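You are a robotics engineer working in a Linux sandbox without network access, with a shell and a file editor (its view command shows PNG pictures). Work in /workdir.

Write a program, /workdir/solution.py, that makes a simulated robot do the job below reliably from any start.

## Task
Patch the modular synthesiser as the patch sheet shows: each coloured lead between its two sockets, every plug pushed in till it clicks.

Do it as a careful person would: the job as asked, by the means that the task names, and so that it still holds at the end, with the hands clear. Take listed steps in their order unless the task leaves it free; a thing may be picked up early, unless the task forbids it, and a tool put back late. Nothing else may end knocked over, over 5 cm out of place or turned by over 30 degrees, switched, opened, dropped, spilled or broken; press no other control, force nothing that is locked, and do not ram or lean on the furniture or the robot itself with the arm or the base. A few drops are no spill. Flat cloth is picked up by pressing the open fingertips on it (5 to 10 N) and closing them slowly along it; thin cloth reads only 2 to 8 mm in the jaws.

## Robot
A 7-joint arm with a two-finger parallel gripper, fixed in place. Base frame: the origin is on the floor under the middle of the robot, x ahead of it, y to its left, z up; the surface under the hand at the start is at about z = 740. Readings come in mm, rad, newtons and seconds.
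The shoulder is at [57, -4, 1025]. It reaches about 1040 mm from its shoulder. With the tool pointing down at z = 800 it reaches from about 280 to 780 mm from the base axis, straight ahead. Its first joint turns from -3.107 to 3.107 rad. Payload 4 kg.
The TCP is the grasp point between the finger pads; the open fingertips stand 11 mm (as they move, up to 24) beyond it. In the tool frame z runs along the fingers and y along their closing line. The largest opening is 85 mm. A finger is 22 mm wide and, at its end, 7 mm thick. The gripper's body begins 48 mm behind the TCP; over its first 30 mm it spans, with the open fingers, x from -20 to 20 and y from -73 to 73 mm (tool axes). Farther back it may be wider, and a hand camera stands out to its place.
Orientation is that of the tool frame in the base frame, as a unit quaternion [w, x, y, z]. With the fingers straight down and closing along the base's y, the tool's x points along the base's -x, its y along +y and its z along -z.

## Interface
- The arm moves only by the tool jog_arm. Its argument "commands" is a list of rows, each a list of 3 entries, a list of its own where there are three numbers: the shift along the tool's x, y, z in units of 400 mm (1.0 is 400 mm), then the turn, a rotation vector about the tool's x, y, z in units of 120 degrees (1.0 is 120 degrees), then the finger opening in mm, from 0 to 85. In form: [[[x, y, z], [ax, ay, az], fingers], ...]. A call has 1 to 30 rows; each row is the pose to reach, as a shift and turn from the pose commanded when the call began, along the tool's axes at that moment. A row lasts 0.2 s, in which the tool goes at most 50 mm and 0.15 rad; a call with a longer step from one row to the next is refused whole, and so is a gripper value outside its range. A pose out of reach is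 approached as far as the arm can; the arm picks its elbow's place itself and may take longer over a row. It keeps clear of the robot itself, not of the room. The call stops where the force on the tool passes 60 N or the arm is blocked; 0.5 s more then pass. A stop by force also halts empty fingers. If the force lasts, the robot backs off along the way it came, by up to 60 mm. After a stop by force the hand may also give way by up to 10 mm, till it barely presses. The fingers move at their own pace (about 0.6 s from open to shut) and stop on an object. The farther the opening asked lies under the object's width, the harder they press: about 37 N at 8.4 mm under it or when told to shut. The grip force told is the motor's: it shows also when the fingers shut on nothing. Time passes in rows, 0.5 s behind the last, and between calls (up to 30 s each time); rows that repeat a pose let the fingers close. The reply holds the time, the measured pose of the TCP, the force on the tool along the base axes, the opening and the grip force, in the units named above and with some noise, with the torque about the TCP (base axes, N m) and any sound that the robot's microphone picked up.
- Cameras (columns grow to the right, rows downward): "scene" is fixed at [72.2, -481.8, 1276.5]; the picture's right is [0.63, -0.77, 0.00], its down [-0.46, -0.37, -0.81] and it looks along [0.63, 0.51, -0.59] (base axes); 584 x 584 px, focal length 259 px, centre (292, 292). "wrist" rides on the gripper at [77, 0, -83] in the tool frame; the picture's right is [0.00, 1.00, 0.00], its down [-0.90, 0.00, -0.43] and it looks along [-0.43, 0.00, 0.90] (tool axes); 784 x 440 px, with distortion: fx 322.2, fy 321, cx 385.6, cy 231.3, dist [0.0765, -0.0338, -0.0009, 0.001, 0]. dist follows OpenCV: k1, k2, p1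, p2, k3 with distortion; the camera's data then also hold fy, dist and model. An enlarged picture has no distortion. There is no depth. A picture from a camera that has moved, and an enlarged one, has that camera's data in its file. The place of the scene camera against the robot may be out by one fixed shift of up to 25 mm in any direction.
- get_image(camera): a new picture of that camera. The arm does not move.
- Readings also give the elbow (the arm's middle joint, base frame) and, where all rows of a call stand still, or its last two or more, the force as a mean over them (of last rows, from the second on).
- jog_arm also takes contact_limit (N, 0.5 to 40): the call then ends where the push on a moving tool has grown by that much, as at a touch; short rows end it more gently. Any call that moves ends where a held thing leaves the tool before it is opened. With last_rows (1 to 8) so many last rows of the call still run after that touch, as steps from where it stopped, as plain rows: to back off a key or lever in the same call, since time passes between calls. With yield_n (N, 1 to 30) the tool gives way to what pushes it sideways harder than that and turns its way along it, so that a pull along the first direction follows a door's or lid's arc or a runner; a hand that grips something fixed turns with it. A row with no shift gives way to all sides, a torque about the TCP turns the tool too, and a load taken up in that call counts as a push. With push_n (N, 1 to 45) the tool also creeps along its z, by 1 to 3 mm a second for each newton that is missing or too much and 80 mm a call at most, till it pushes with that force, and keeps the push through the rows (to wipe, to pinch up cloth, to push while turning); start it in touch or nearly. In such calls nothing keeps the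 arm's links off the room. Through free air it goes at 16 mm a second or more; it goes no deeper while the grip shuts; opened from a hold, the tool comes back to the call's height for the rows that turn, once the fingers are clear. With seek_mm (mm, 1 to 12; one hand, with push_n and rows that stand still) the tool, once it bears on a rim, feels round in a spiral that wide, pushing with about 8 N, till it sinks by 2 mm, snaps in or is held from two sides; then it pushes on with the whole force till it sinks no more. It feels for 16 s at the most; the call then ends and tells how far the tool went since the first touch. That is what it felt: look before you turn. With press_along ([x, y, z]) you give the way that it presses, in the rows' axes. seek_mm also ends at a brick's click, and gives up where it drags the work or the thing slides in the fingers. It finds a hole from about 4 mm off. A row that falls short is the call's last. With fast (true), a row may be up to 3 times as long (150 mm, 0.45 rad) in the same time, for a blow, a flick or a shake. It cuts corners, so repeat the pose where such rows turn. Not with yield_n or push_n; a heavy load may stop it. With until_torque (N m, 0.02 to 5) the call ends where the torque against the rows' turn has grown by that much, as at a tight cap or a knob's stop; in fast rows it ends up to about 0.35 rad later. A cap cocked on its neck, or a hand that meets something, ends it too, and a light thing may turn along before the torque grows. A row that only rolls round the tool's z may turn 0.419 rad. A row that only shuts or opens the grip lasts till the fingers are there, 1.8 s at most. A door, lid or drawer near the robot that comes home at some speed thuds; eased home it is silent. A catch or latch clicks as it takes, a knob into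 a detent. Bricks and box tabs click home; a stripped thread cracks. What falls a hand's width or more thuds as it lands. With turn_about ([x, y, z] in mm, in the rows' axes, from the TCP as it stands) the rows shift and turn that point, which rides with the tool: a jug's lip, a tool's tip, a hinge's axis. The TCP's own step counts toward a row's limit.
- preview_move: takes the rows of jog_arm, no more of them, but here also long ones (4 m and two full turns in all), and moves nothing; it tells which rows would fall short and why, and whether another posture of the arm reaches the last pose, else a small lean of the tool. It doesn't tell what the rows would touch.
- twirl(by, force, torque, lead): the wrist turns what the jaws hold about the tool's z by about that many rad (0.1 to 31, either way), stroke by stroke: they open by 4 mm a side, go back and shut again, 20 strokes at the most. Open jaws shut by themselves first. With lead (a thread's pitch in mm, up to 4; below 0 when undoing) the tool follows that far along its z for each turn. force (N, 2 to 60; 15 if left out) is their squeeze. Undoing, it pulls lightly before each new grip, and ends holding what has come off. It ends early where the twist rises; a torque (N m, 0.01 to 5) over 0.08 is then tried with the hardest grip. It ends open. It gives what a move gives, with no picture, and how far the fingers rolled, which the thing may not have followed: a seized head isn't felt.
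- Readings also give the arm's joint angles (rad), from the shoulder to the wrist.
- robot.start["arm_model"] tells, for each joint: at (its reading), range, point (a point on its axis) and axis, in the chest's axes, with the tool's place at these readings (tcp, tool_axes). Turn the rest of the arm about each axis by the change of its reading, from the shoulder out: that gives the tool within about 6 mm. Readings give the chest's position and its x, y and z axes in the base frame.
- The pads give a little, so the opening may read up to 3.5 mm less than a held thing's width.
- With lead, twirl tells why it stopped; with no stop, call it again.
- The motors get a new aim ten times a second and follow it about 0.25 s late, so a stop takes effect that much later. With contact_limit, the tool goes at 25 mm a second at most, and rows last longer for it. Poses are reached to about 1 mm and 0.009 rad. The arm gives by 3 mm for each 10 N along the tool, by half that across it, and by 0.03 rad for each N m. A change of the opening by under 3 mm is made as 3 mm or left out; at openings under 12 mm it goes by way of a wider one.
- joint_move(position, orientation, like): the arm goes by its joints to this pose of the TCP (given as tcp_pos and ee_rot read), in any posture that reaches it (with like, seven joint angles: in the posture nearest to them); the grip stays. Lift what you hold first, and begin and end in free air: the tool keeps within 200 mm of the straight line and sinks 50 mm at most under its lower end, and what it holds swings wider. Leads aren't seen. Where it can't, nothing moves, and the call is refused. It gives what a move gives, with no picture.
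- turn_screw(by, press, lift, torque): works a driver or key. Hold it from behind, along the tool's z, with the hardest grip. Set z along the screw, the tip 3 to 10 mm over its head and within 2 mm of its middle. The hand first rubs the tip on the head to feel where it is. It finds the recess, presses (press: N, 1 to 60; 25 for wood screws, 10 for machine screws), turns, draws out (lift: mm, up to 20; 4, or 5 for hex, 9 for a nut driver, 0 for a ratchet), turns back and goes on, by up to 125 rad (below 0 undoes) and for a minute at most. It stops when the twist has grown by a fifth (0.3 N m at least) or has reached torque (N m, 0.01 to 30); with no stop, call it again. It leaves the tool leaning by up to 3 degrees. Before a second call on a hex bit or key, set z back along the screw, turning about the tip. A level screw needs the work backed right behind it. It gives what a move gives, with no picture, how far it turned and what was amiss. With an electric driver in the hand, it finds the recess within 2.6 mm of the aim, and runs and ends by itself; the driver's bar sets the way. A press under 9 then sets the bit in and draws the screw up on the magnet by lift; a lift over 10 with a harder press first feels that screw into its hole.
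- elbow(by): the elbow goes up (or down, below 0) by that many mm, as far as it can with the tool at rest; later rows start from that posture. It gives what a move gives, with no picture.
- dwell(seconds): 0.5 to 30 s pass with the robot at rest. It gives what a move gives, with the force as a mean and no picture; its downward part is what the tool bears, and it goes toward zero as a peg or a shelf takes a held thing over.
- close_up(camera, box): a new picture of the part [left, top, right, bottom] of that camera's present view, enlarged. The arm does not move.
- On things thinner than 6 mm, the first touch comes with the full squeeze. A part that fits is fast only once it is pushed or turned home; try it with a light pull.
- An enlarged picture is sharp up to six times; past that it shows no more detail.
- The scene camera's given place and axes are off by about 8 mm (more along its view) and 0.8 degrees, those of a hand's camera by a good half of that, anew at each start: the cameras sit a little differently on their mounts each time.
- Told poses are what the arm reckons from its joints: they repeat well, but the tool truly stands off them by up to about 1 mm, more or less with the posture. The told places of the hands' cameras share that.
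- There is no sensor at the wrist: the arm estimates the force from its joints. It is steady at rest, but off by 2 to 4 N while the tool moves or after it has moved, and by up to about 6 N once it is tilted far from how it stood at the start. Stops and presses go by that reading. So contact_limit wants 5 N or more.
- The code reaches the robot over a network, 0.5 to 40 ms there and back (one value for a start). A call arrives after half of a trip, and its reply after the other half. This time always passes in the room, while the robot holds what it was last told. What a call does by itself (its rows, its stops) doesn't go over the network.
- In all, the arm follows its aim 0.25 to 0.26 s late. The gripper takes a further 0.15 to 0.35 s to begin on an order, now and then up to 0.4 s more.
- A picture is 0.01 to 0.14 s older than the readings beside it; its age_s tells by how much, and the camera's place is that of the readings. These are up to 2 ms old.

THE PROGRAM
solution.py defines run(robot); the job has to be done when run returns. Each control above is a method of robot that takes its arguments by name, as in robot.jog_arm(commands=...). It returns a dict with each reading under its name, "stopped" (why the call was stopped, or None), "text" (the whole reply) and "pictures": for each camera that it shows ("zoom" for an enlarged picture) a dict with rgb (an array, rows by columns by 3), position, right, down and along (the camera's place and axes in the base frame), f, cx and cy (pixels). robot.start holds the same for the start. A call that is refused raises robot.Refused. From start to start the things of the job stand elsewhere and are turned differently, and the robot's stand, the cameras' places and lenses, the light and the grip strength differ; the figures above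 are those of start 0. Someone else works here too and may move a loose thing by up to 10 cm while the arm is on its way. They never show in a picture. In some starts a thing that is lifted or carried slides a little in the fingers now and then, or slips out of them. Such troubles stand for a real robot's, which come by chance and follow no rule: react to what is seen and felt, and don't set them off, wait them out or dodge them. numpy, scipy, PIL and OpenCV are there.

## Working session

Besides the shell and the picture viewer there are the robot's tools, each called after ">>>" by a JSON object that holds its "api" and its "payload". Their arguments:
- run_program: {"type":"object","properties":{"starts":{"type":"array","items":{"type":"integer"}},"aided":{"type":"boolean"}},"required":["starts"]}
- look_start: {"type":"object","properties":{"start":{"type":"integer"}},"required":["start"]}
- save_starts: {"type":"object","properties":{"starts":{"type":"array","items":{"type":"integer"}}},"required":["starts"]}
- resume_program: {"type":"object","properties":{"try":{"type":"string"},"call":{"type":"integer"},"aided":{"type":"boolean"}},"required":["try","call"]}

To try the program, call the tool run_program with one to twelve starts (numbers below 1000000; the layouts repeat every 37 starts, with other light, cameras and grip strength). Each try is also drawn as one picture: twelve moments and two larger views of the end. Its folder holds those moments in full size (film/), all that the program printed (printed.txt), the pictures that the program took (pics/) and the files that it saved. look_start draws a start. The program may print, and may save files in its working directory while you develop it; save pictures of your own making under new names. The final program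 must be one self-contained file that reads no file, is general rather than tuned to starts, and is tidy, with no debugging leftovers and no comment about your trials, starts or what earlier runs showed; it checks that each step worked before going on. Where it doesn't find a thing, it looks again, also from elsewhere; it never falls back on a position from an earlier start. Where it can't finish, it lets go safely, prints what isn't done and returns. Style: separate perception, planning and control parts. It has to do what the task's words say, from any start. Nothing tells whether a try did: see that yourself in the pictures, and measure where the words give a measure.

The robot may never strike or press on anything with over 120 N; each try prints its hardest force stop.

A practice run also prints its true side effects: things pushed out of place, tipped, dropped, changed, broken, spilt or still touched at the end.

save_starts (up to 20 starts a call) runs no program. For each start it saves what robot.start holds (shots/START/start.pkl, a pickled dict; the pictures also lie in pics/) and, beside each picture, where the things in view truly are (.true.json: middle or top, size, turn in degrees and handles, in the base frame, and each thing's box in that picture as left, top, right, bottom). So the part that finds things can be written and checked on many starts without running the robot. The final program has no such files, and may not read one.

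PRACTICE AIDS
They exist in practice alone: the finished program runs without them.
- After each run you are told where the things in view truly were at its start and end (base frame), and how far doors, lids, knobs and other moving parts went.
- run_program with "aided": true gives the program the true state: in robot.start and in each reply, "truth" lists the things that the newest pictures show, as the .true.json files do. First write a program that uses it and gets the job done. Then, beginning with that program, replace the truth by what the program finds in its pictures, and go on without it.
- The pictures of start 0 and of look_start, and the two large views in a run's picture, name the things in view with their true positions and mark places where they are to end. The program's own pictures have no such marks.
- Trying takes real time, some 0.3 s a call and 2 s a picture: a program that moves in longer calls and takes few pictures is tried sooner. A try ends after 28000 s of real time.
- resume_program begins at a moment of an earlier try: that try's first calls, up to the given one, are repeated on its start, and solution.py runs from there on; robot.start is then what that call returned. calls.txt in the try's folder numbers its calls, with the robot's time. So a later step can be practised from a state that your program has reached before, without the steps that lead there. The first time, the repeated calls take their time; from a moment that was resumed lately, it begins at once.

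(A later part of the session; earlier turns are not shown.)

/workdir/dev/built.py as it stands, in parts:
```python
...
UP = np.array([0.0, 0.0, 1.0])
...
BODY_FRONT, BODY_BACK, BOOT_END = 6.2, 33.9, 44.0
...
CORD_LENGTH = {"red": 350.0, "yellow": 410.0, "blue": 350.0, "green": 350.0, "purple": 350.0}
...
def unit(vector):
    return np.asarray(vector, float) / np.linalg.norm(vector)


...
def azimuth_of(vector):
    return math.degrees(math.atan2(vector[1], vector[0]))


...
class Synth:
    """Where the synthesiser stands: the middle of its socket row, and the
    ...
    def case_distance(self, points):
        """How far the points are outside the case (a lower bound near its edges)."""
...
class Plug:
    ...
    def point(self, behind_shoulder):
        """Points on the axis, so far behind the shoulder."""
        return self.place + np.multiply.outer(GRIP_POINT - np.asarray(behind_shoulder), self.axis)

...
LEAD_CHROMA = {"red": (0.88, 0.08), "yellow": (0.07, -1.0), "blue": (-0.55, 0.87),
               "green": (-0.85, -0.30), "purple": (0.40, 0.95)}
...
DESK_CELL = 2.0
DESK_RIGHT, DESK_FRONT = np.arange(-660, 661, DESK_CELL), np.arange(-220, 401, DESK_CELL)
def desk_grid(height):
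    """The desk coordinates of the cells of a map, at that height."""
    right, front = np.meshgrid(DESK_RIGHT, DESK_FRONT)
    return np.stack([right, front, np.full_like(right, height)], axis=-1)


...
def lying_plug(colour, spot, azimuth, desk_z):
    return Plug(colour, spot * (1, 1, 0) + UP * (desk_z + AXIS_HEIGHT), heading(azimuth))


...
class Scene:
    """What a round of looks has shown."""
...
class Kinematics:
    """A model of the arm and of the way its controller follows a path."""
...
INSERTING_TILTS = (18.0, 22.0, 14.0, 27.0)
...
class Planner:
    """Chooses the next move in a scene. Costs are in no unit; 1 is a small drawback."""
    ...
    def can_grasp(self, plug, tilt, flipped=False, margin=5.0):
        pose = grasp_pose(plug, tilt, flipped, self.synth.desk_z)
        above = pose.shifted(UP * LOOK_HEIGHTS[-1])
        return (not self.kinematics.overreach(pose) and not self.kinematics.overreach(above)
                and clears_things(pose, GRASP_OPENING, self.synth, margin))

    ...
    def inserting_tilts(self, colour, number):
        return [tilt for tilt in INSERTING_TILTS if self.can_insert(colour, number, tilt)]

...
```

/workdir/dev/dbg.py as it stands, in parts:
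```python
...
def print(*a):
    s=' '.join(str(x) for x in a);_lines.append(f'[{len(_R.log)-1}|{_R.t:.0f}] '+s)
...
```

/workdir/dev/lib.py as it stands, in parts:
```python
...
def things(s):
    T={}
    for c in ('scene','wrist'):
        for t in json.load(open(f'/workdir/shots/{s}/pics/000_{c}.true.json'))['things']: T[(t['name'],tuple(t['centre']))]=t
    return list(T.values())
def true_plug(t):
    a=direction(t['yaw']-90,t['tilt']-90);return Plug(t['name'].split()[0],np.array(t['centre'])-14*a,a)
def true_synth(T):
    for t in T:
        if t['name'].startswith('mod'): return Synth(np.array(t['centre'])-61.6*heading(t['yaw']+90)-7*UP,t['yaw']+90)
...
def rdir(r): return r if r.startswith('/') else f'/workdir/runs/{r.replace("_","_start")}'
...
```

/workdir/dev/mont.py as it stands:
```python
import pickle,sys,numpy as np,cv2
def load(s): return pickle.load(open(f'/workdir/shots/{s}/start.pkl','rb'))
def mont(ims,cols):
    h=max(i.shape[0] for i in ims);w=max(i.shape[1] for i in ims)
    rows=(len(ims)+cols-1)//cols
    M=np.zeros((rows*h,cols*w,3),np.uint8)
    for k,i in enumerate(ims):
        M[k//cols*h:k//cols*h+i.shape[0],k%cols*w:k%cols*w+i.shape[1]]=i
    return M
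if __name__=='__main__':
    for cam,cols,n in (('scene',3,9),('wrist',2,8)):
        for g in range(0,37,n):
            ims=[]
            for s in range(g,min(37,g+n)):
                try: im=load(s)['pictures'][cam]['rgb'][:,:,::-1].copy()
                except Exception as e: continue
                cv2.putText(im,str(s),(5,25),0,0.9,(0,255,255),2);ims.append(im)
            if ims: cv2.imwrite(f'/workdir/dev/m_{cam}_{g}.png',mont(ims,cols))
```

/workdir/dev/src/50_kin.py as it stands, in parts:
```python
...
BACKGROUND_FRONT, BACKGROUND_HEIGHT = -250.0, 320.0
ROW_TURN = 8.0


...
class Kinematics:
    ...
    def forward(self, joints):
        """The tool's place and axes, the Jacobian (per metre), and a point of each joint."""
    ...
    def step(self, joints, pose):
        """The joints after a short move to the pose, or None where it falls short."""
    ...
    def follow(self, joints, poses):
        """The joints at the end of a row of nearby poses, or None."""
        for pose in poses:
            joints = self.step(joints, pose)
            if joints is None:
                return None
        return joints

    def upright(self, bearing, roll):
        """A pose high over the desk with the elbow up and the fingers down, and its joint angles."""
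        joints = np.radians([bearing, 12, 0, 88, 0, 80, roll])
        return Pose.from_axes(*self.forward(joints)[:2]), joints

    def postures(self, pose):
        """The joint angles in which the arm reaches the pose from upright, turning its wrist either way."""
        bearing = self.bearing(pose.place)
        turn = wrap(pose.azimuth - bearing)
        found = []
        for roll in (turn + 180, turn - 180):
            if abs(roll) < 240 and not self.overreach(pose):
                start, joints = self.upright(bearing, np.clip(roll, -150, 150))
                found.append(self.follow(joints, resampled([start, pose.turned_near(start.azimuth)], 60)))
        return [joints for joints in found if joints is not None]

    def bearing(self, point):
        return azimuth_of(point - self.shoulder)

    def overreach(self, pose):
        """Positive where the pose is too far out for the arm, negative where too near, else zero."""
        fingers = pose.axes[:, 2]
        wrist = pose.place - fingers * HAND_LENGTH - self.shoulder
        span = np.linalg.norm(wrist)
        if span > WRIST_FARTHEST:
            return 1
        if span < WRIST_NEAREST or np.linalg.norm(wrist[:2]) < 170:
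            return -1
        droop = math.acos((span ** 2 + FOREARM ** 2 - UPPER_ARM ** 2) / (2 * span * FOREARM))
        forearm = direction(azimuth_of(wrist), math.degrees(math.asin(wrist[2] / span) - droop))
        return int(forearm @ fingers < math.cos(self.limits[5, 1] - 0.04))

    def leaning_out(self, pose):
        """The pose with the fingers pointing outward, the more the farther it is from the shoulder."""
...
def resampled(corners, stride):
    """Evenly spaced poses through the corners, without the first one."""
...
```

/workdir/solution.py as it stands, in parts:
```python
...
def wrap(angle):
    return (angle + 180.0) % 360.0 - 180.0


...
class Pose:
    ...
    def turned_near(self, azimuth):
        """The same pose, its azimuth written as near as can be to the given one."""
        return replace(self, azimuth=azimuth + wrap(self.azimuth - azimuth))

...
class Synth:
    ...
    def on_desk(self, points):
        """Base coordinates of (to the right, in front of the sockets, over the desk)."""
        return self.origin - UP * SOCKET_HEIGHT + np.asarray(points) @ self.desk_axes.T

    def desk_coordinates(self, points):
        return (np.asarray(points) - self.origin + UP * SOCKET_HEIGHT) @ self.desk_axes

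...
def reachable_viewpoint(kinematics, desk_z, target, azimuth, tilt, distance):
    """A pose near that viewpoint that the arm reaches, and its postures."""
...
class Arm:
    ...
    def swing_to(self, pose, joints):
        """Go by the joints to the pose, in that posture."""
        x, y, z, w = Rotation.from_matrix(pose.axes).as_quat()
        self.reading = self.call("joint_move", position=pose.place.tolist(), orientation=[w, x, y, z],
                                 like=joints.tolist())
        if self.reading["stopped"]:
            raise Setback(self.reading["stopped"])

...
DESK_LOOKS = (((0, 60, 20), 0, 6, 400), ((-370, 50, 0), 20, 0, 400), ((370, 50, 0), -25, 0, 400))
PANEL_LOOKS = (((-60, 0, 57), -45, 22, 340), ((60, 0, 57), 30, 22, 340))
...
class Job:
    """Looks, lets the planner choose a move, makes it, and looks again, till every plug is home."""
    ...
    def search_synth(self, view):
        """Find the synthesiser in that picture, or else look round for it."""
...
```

```bash
cd /workdir/dev; python - <<'E'
import re
s=open('src/50_kin.py').read()
old=s[s.index('    def postures(self, pose):'):s.index('    def bearing(self, point):')]
new='''    def postures(self, pose):
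        """The joint angles in which the arm reaches the pose from upright, turning its wrist either way."""
        bearing = self.bearing(pose.place)
        turn = wrap(pose.azimuth - bearing)
        found = []
        for roll in (turn + 180, turn - 180):
            if abs(roll) < 240 and not self.overreach(pose):
                start, joints = self.upright(bearing, np.clip(roll, -150, 150))
                found.append(self.follow(joints, resampled([start, pose.turned_near(start.azimuth)], 60)))
        return [self.eased(joints, pose) for joints in found if joints is not None]

    def strain(self, joints):
        """How near the joints are to their limits, and how far the elbow is swung aside."""
        room = np.minimum(joints - self.limits[:, 0], self.limits[:, 1] - joints)
        return np.sum(np.maximum(JOINT_ROOM - room, 0) ** 2) + 0.01 * joints[2] ** 2

    def eased(self, joints, pose):
        """The posture with the elbow swung to where there is the least strain."""
        for _ in range(12):
            swing = 0.12 * np.linalg.svd(self.forward(joints)[2])[2][-1]
            trials = [self.step(np.clip(joints + way * swing, *self.limits.T), pose) for way in (1, -1)]
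            best = min([joints] + [trial for trial in trials if trial is not None], key=self.strain)
            if best is joints:
                break
            joints = best
        return joints

'''
s=s.replace(old,new).replace("ROW_TURN = 8.0\n","JOINT_ROOM = 0.45\nROW_TURN = 8.0\n")
open('src/50_kin.py','w').write(s)
E
cat > exp.py <<'E'

def run(robot):
    np.set_printoptions(suppress=True,precision=2)
    job=Job(robot);arm=job.arm;K=job.kinematics
    job.synth=job.search_synth(job.start_view);sy=job.synth
    c=DESK_LOOKS[0]
    for other in (DESK_LOOKS[1],DESK_LOOKS[2],PANEL_LOOKS[0]):
        for l in (other,c):
            pose,ps=reachable_viewpoint(K,job.desk_z,sy.on_desk(l[0]),sy.azimuth+l[1],l[2],l[3])
            for p in (ps if l is c else ps[:1]):
                t=arm.reading['t']
                try: arm.swing_to(pose,p);print(l[0],p,'->',np.abs(arm.joints-p).max().round(2),round(arm.reading['t']-t))
                except Setback as e: print(l[0],p,'REFUSED',sy.desk_coordinates(pose.place).round(),round(np.linalg.norm((pose.place-K.shoulder)[:2])))
E
cat src/*.py exp.py > ../solution.py
```

```text
(no output)
```

>>> {"api": "run_program", "payload": {"starts": [13,24]}}

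```text
start 13: the program ran to its end; ended at 42 s after 9 calls; force stops 0; side effects: none; picture: runs/014_start13/film.png
truly, at the start (base frame, mm): red synthesiser lead middle [473.0, -317.0, 743.0]; red synthesiser plug middle [353.0, -306.0, 747.0], turned -84.0 degrees; red synthesiser plug middle [358.0, -352.0, 747.0], turned -84.0 degrees; yellow synthesiser lead middle [530.0, 324.0, 743.0]; yellow synthesiser plug middle [414.0, 394.0, 747.0], turned -112.0 degrees; yellow synthesiser plug middle [397.0, 352.0, 747.0], turned -112.0 degrees; blue synthesiser lead middle [356.0, -56.0, 743.0]; blue synthesiser plug middle [287.0, -155.0, 747.0], turned -24.0 degrees; blue synthesiser plug middle [329.0, -173.0, 747.0], turned -24.0 degrees; green synthesiser lead middle [455.0, 157.0, 743.0]; green synthesiser plug middle [347.0, 210.0, 747.0], turned -105.0 degrees; green synthesiser plug middle [335.0, 165.0, 747.0], turned -105.0 degrees; purple synthesiser lead middle [517.0, -472.0, 743.0]; purple synthesiser plug middle [398.0, -454.0, 747.0], turned -88.0 degrees; purple synthesiser plug middle [399.0, -500.0, 747.0], turned -88.0 degrees; modular synthesiser middle [529.0, -55.0, 804.0], turned -99.0 degrees
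truly, at the end (base frame, mm): red synthesiser lead middle [473.0, -317.0, 743.0]; red synthesiser plug middle [353.0, -306.0, 747.0], turned -84.0 degrees; red synthesiser plug middle [358.0, -352.0, 747.0], turned -84.0 degrees; yellow synthesiser lead middle [530.0, 324.0, 743.0]; yellow synthesiser plug middle [414.0, 394.0, 747.0], turned -112.0 degrees; yellow synthesiser plug middle [397.0, 352.0, 747.0], turned -112.0 degrees; blue synthesiser lead middle [356.0, -56.0, 743.0]; blue synthesiser plug middle [287.0, -155.0, 747.0], turned -24.0 degrees; blue synthesiser plug middle [329.0, -173.0, 747.0], turned -24.0 degrees; green synthesiser lead middle [455.0, 157.0, 743.0]; green synthesiser plug middle [347.0, 210.0, 747.0], turned -105.0 degrees; green synthesiser plug middle [335.0, 165.0, 747.0], turned -105.0 degrees; purple synthesiser lead middle [517.0, -472.0, 743.0]; purple synthesiser plug middle [398.0, -454.0, 747.0], turned -88.0 degrees; purple synthesiser plug middle [399.0, -500.0, 747.0], turned -88.0 degrees; modular synthesiser middle [529.0, -55.0, 804.0], turned -99.0 degrees
(-370, 50, 0) [ 0.63  0.41 -0.18  1.37  0.07  1.37  2.54] -> 0.06 15
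(0, 60, 20) [ 1.16 -0.39  0.83  2.05  0.35  1.29  2.55] -> 0.01 3
(0, 60, 20) [-0.98 -0.26 -0.67  2.01 -0.19  1.23 -2.93] REFUSED [  0. 154. 303.] 254
(370, 50, 0) [-1.73  0.84 -1.61  1.46  0.85  1.67  2.76] -> 0.02 8
(0, 60, 20) [ 1.16 -0.39  0.83  2.05  0.35  1.29  2.55] -> 0.01 8
(0, 60, 20) [-0.98 -0.26 -0.67  2.01 -0.19  1.23 -2.93] REFUSED [  0. 154. 303.] 254
(-60, 0, 57) [0.7  0.16 0.03 1.9  0.42 1.13 1.35] -> 0.02 4
(0, 60, 20) [ 1.16 -0.39  0.83  2.05  0.35  1.29  2.55] -> 0.02 4
(0, 60, 20) [-0.98 -0.26 -0.67  2.01 -0.19  1.23 -2.93] REFUSED [  0. 154. 303.] 254

start 24: the program ran to its end; ended at 30 s after 9 calls; force stops 0; side effects: none; picture: runs/014_start24/film.png
truly, at the start (base frame, mm): red synthesiser lead middle [532.0, -141.0, 743.0]; red synthesiser plug middle [413.0, -158.0, 747.0], turned -71.0 degrees; red synthesiser plug middle [429.0, -202.0, 747.0], turned -71.0 degrees; yellow synthesiser lead middle [438.0, 522.0, 743.0]; yellow synthesiser plug middle [319.0, 585.0, 747.0], turned -108.0 degrees; yellow synthesiser plug middle [304.0, 542.0, 747.0], turned -108.0 degrees; blue synthesiser lead middle [245.0, 87.0, 742.0]; blue synthesiser plug middle [277.0, -30.0, 747.0], turned 27.0 degrees; blue synthesiser plug middle [318.0, -9.0, 747.0], turned 27.0 degrees; green synthesiser lead middle [521.0, 437.0, 743.0]; green synthesiser plug middle [408.0, 479.0, 747.0], turned -99.0 degrees; green synthesiser plug middle [401.0, 433.0, 747.0], turned -99.0 degrees; purple synthesiser lead middle [550.0, -372.0, 743.0]; purple synthesiser plug middle [448.0, -307.0, 747.0], turned -112.0 degrees; purple synthesiser plug middle [431.0, -350.0, 747.0], turned -112.0 degrees; modular synthesiser middle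 [504.0, 128.0, 804.0], turned -80.0 degrees
truly, at the end (base frame, mm): red synthesiser lead middle [532.0, -141.0, 743.0]; red synthesiser plug middle [413.0, -158.0, 747.0], turned -71.0 degrees; red synthesiser plug middle [429.0, -202.0, 747.0], turned -71.0 degrees; yellow synthesiser lead middle [438.0, 522.0, 743.0]; yellow synthesiser plug middle [319.0, 585.0, 747.0], turned -108.0 degrees; yellow synthesiser plug middle [304.0, 542.0, 747.0], turned -108.0 degrees; blue synthesiser lead middle [245.0, 87.0, 742.0]; blue synthesiser plug middle [277.0, -30.0, 747.0], turned 27.0 degrees; blue synthesiser plug middle [318.0, -9.0, 747.0], turned 27.0 degrees; green synthesiser lead middle [521.0, 437.0, 743.0]; green synthesiser plug middle [408.0, 479.0, 747.0], turned -99.0 degrees; green synthesiser plug middle [401.0, 433.0, 747.0], turned -99.0 degrees; purple synthesiser lead middle [550.0, -372.0, 743.0]; purple synthesiser plug middle [448.0, -307.0, 747.0], turned -112.0 degrees; purple synthesiser plug middle [431.0, -350.0, 747.0], turned -112.0 degrees; modular synthesiser middle [504.0, 128.0, 804.0], turned -80.0 degrees
(-370, 50, 0) [ 1.12  0.44  0.01  1.34 -0.    1.36  2.56] -> 0.05 2
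(0, 60, 20) [ 1.43 -0.34  0.75  2.08  0.29  1.24  2.54] -> 0.01 3
(0, 60, 20) [-0.66 -0.29 -0.74  2.04 -0.22  1.22 -2.97] REFUSED [ -0. 154. 303.] 249
(370, 50, 0) [-1.42  0.84 -1.65  1.55  0.84  1.64  2.69] -> 0.01 8
(0, 60, 20) [ 1.43 -0.34  0.75  2.08  0.29  1.24  2.54] -> 0.01 8
(0, 60, 20) [-0.66 -0.29 -0.74  2.04 -0.22  1.22 -2.97] REFUSED [ -0. 154. 303.] 249
(-60, 0, 57) [1.1  0.2  0.04 1.88 0.42 1.13 1.29] -> 0.03 4
(0, 60, 20) [ 1.43 -0.34  0.75  2.08  0.29  1.24  2.54] -> 0.01 4
(0, 60, 20) [-0.66 -0.29 -0.74  2.04 -0.22  1.22 -2.97] REFUSED [ -0. 154. 303.] 249
```

```bash
cd /workdir/dev; cat > off.py <<'E'
from lib import *
S=pickle.load(open('synths.pkl','rb'))
PATCH={'red':(1,5),'yellow':(2,8),'blue':(4,6),'green':(7,10),'purple':(9,11)}
def syn(s):
    sy=true_synth(things(s))
    if sy is None and s in S: sy=Synth(S[s][0]*(1,1,0)+UP*797,S[s][1])
    return sy
def kin(s): return Kinematics(pickle.load(open(f'/workdir/shots/{s}/start.pkl','rb')))
def true_leads(s):
    T=things(s);out={}
    for t in T:
        if not t['name'].endswith('lead'): continue
        c=t['name'].split()[0];P=[true_plug(x) for x in T if x['name']==c+' synthesiser plug']
        k=np.array(t['corners']);near=k[np.argsort(-k[:,2])[:2]];far=k[np.argsort(-k[:,2])[2:]]
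        if len(P)<2:
            a=P[0].axis if P else unit((near.mean(0)-far.mean(0))*(1,1,0))
            P=[lying_plug(c,q+a*22,azimuth_of(a),740) for q in near]
        out[c]=P
    return out
def true_scene(s,colours=None,seated=None):
    sy=syn(s);loose=true_leads(s);maps={}
    for c in LEAD_CHROMA:
        if c not in loose or (colours and c not in colours): loose[c]=[]
        m=np.zeros((len(DESK_FRONT),len(DESK_RIGHT)),np.float32);P=loose[c]
        px=lambda p:tuple(int(v) for v in ((sy.desk_coordinates(p)[:2]-(DESK_RIGHT[0],DESK_FRONT[0]))/DESK_CELL).round())
        if P:
            n=CORD_LENGTH[c]/2-30;ends=[p.point(BOOT_END+n) for p in P];apex=np.mean(ends,0)-P[0].axis*20
            for p,e in zip(P,ends):
                cv2.line(m,px(p.point(9)),px(p.point(31)),1,6);cv2.line(m,px(p.point(31)),px(e),1,2);cv2.line(m,px(e),px(apex),1,2)
        m*=sy.case_distance(sy.on_desk(desk_grid(3.)))>2
        maps[c]=m
    x0=EDGE_X(s)
    return Scene(sy,(np.array([x0,0,740.]),np.array([-1.,0,0])),seated or {},loose,maps)
def EDGE_X(s):
    sy=syn(s);return min([sy.on_desk((0,200,0))[0]]+[p.point(-30)[0]-15 for P in true_leads(s).values() for p in P])
E
python - <<'E'
from off import *
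for r in ('009_1','009_13','009_2','009_24','007_14','007_7'):
    try:
        e=pickle.load(open(rdir(r)+'/states.pkl','rb'))[0];print(r,e[5][0].round(),e[5][1].round(2),round(e[2]))
    except Exception as x: print(r,x)
for s in range(37):
    if syn(s) is None: continue
    K=kin(s);sy=syn(s);L=true_leads(s);out=[]
    P=Planner(true_scene(s),PATCH,K,[])
    for c,ps in L.items():
        ok=[any(P.can_grasp(p,t) for t in INSERTING_TILTS) for p in ps]
        if not all(ok): out.append(f"{c[0]}{''.join('+-'[not o] for o in ok)} r={[round(np.linalg.norm((p.place-K.shoulder)[:2])) for p in ps]} psi={wrap(ps[0].azimuth-K.bearing(ps[0].place)):.0f}")
    bad=[n for c in PATCH for n in PATCH[c] if 18. not in P.inserting_tilts(c,n)]
    print(s,sy.desk_coordinates(K.shoulder)[:2].round(),out,{n:P.inserting_tilts('red',n) for n in bad} or '')
E
```

```text
009_1 [216. 329. 741.] [-0.71 -0.71  0.  ] 42
009_13 [234.  -9. 740.] [-1.  0.  0.] -9
009_2 [238. 308. 741.] [-0.71 -0.71  0.  ] 38
009_24 [233.  79. 740.] [-1.   -0.01  0.  ] 10
007_14 [Errno 2] No such file or directory: '/workdir/runs/007_start14/states.pkl'
007_7 [Errno 2] No such file or directory: '/workdir/runs/007_start7/states.pkl'
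0 [-66. 596.] ['y-- r=[711, 675] psi=126', 'p+- r=[663, 704] psi=-119'] {11: [22.0, 27.0]}
1 [138. 537.] ['r-+ r=[454, 436] psi=153', 'y-+ r=[747, 702] psi=98', 'p-- r=[675, 686] psi=-168'] 
2 [131. 583.] ['r-+ r=[518, 538] psi=-156', 'y-- r=[703, 683] psi=124', 'p+- r=[652, 695] psi=-110'] {1: [27.0], 2: [22.0, 27.0]}
3 [-107.  613.] ['y-+ r=[693, 652] psi=116', 'p-- r=[688, 692] psi=-177'] {8: [22.0, 27.0], 10: [27.0], 9: [22.0, 27.0], 11: [27.0]}
4 [ 25. 598.] ['y-- r=[725, 699] psi=144', 'p+- r=[695, 656] psi=-100'] {1: [22.0, 27.0]}
5 [113. 504.] ['g+- r=[648, 620] psi=139'] 
6 [ 99. 474.] ['y+- r=[698, 740] psi=94'] 
7 [ 15. 598.] ['y-- r=[787, 745] psi=112', 'p-- r=[696, 705] psi=-171'] {1: [22.0, 27.0]}
8 [197. 544.] ['y-- r=[685, 667] psi=154'] {1: [27.0], 2: [22.0, 27.0]}
9 [ 44. 540.] ['r-+ r=[619, 645] psi=-146', 'g+- r=[642, 623] psi=153', 'p+- r=[670, 713] psi=-108'] 
10 [-23. 503.] [] 
11 [200. 507.] ['y-+ r=[711, 666] psi=100'] {1: [22.0, 27.0]}
12 [-28. 644.] ['y-- r=[735, 703] psi=134', 'g-- r=[755, 728] psi=142'] {1: [27.0], 5: [22.0, 27.0], 2: [27.0], 8: [27.0], 4: [27.0], 6: [22.0, 27.0], 7: [22.0, 27.0], 10: [27.0], 9: [27.0], 11: [27.0]}
13 [ 19. 410.] ['r-+ r=[432, 469] psi=-129'] 
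14 [133. 477.] ['y-- r=[755, 713] psi=111', 'g-- r=[696, 654] psi=113'] 
15 [ 65. 501.] ['r-+ r=[533, 551] psi=-170'] 
16 [254. 496.] ['y-- r=[729, 688] psi=114'] {1: [27.0], 2: [22.0, 27.0]}
17 [-118.  559.] ['g-- r=[674, 655] psi=153'] 
18 [ 10. 402.] ['b-+ r=[279, 316] psi=-49'] 
19 [ 39. 556.] ['r-+ r=[508, 538] psi=-142', 'g-- r=[514, 499] psi=158', 'p+- r=[639, 649] psi=-169'] 
20 [248. 398.] [] 
21 [ -8. 455.] ['b+- r=[347, 391] psi=-111'] 
22 [-53. 514.] ['g-- r=[480, 454] psi=145'] 
23 [-30. 604.] ['p-- r=[705, 714] psi=-172'] {11: [22.0, 27.0]}
24 [ 49. 398.] ['r-+ r=[397, 430] psi=-138', 'b-- r=[211, 252] psi=-58'] 
25 [ 11. 413.] ['r-+ r=[444, 468] psi=-153'] 
26 [-64. 627.] ['y-- r=[680, 657] psi=148', 'p-- r=[706, 726] psi=-156'] {1: [22.0, 27.0], 5: [22.0, 27.0], 2: [22.0, 27.0], 8: [22.0, 27.0], 4: [22.0, 27.0], 6: [22.0, 27.0], 7: [22.0, 27.0], 10: [27.0], 9: [22.0, 27.0], 11: [27.0]}
27 [-148.  521.] ['g-+ r=[465, 425] psi=120', 'p+- r=[651, 678] psi=-147'] 
28 [ 23. 469.] ['b+- r=[374, 419] psi=-94'] 
29 [-81. 461.] ['g-+ r=[419, 379] psi=119'] 
30 [ 86. 450.] ['r-+ r=[440, 474] psi=-138', 'b-- r=[276, 312] psi=-46'] 
31 [ 81. 456.] [] 
32 [187. 466.] ['y-+ r=[736, 691] psi=101', 'g+- r=[652, 618] psi=134'] 
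33 [120. 413.] ['b-+ r=[224, 269] psi=-76'] 
35 [ 43. 375.] ['r-+ r=[359, 376] psi=-162', 'b-+ r=[247, 291] psi=-72'] 
```

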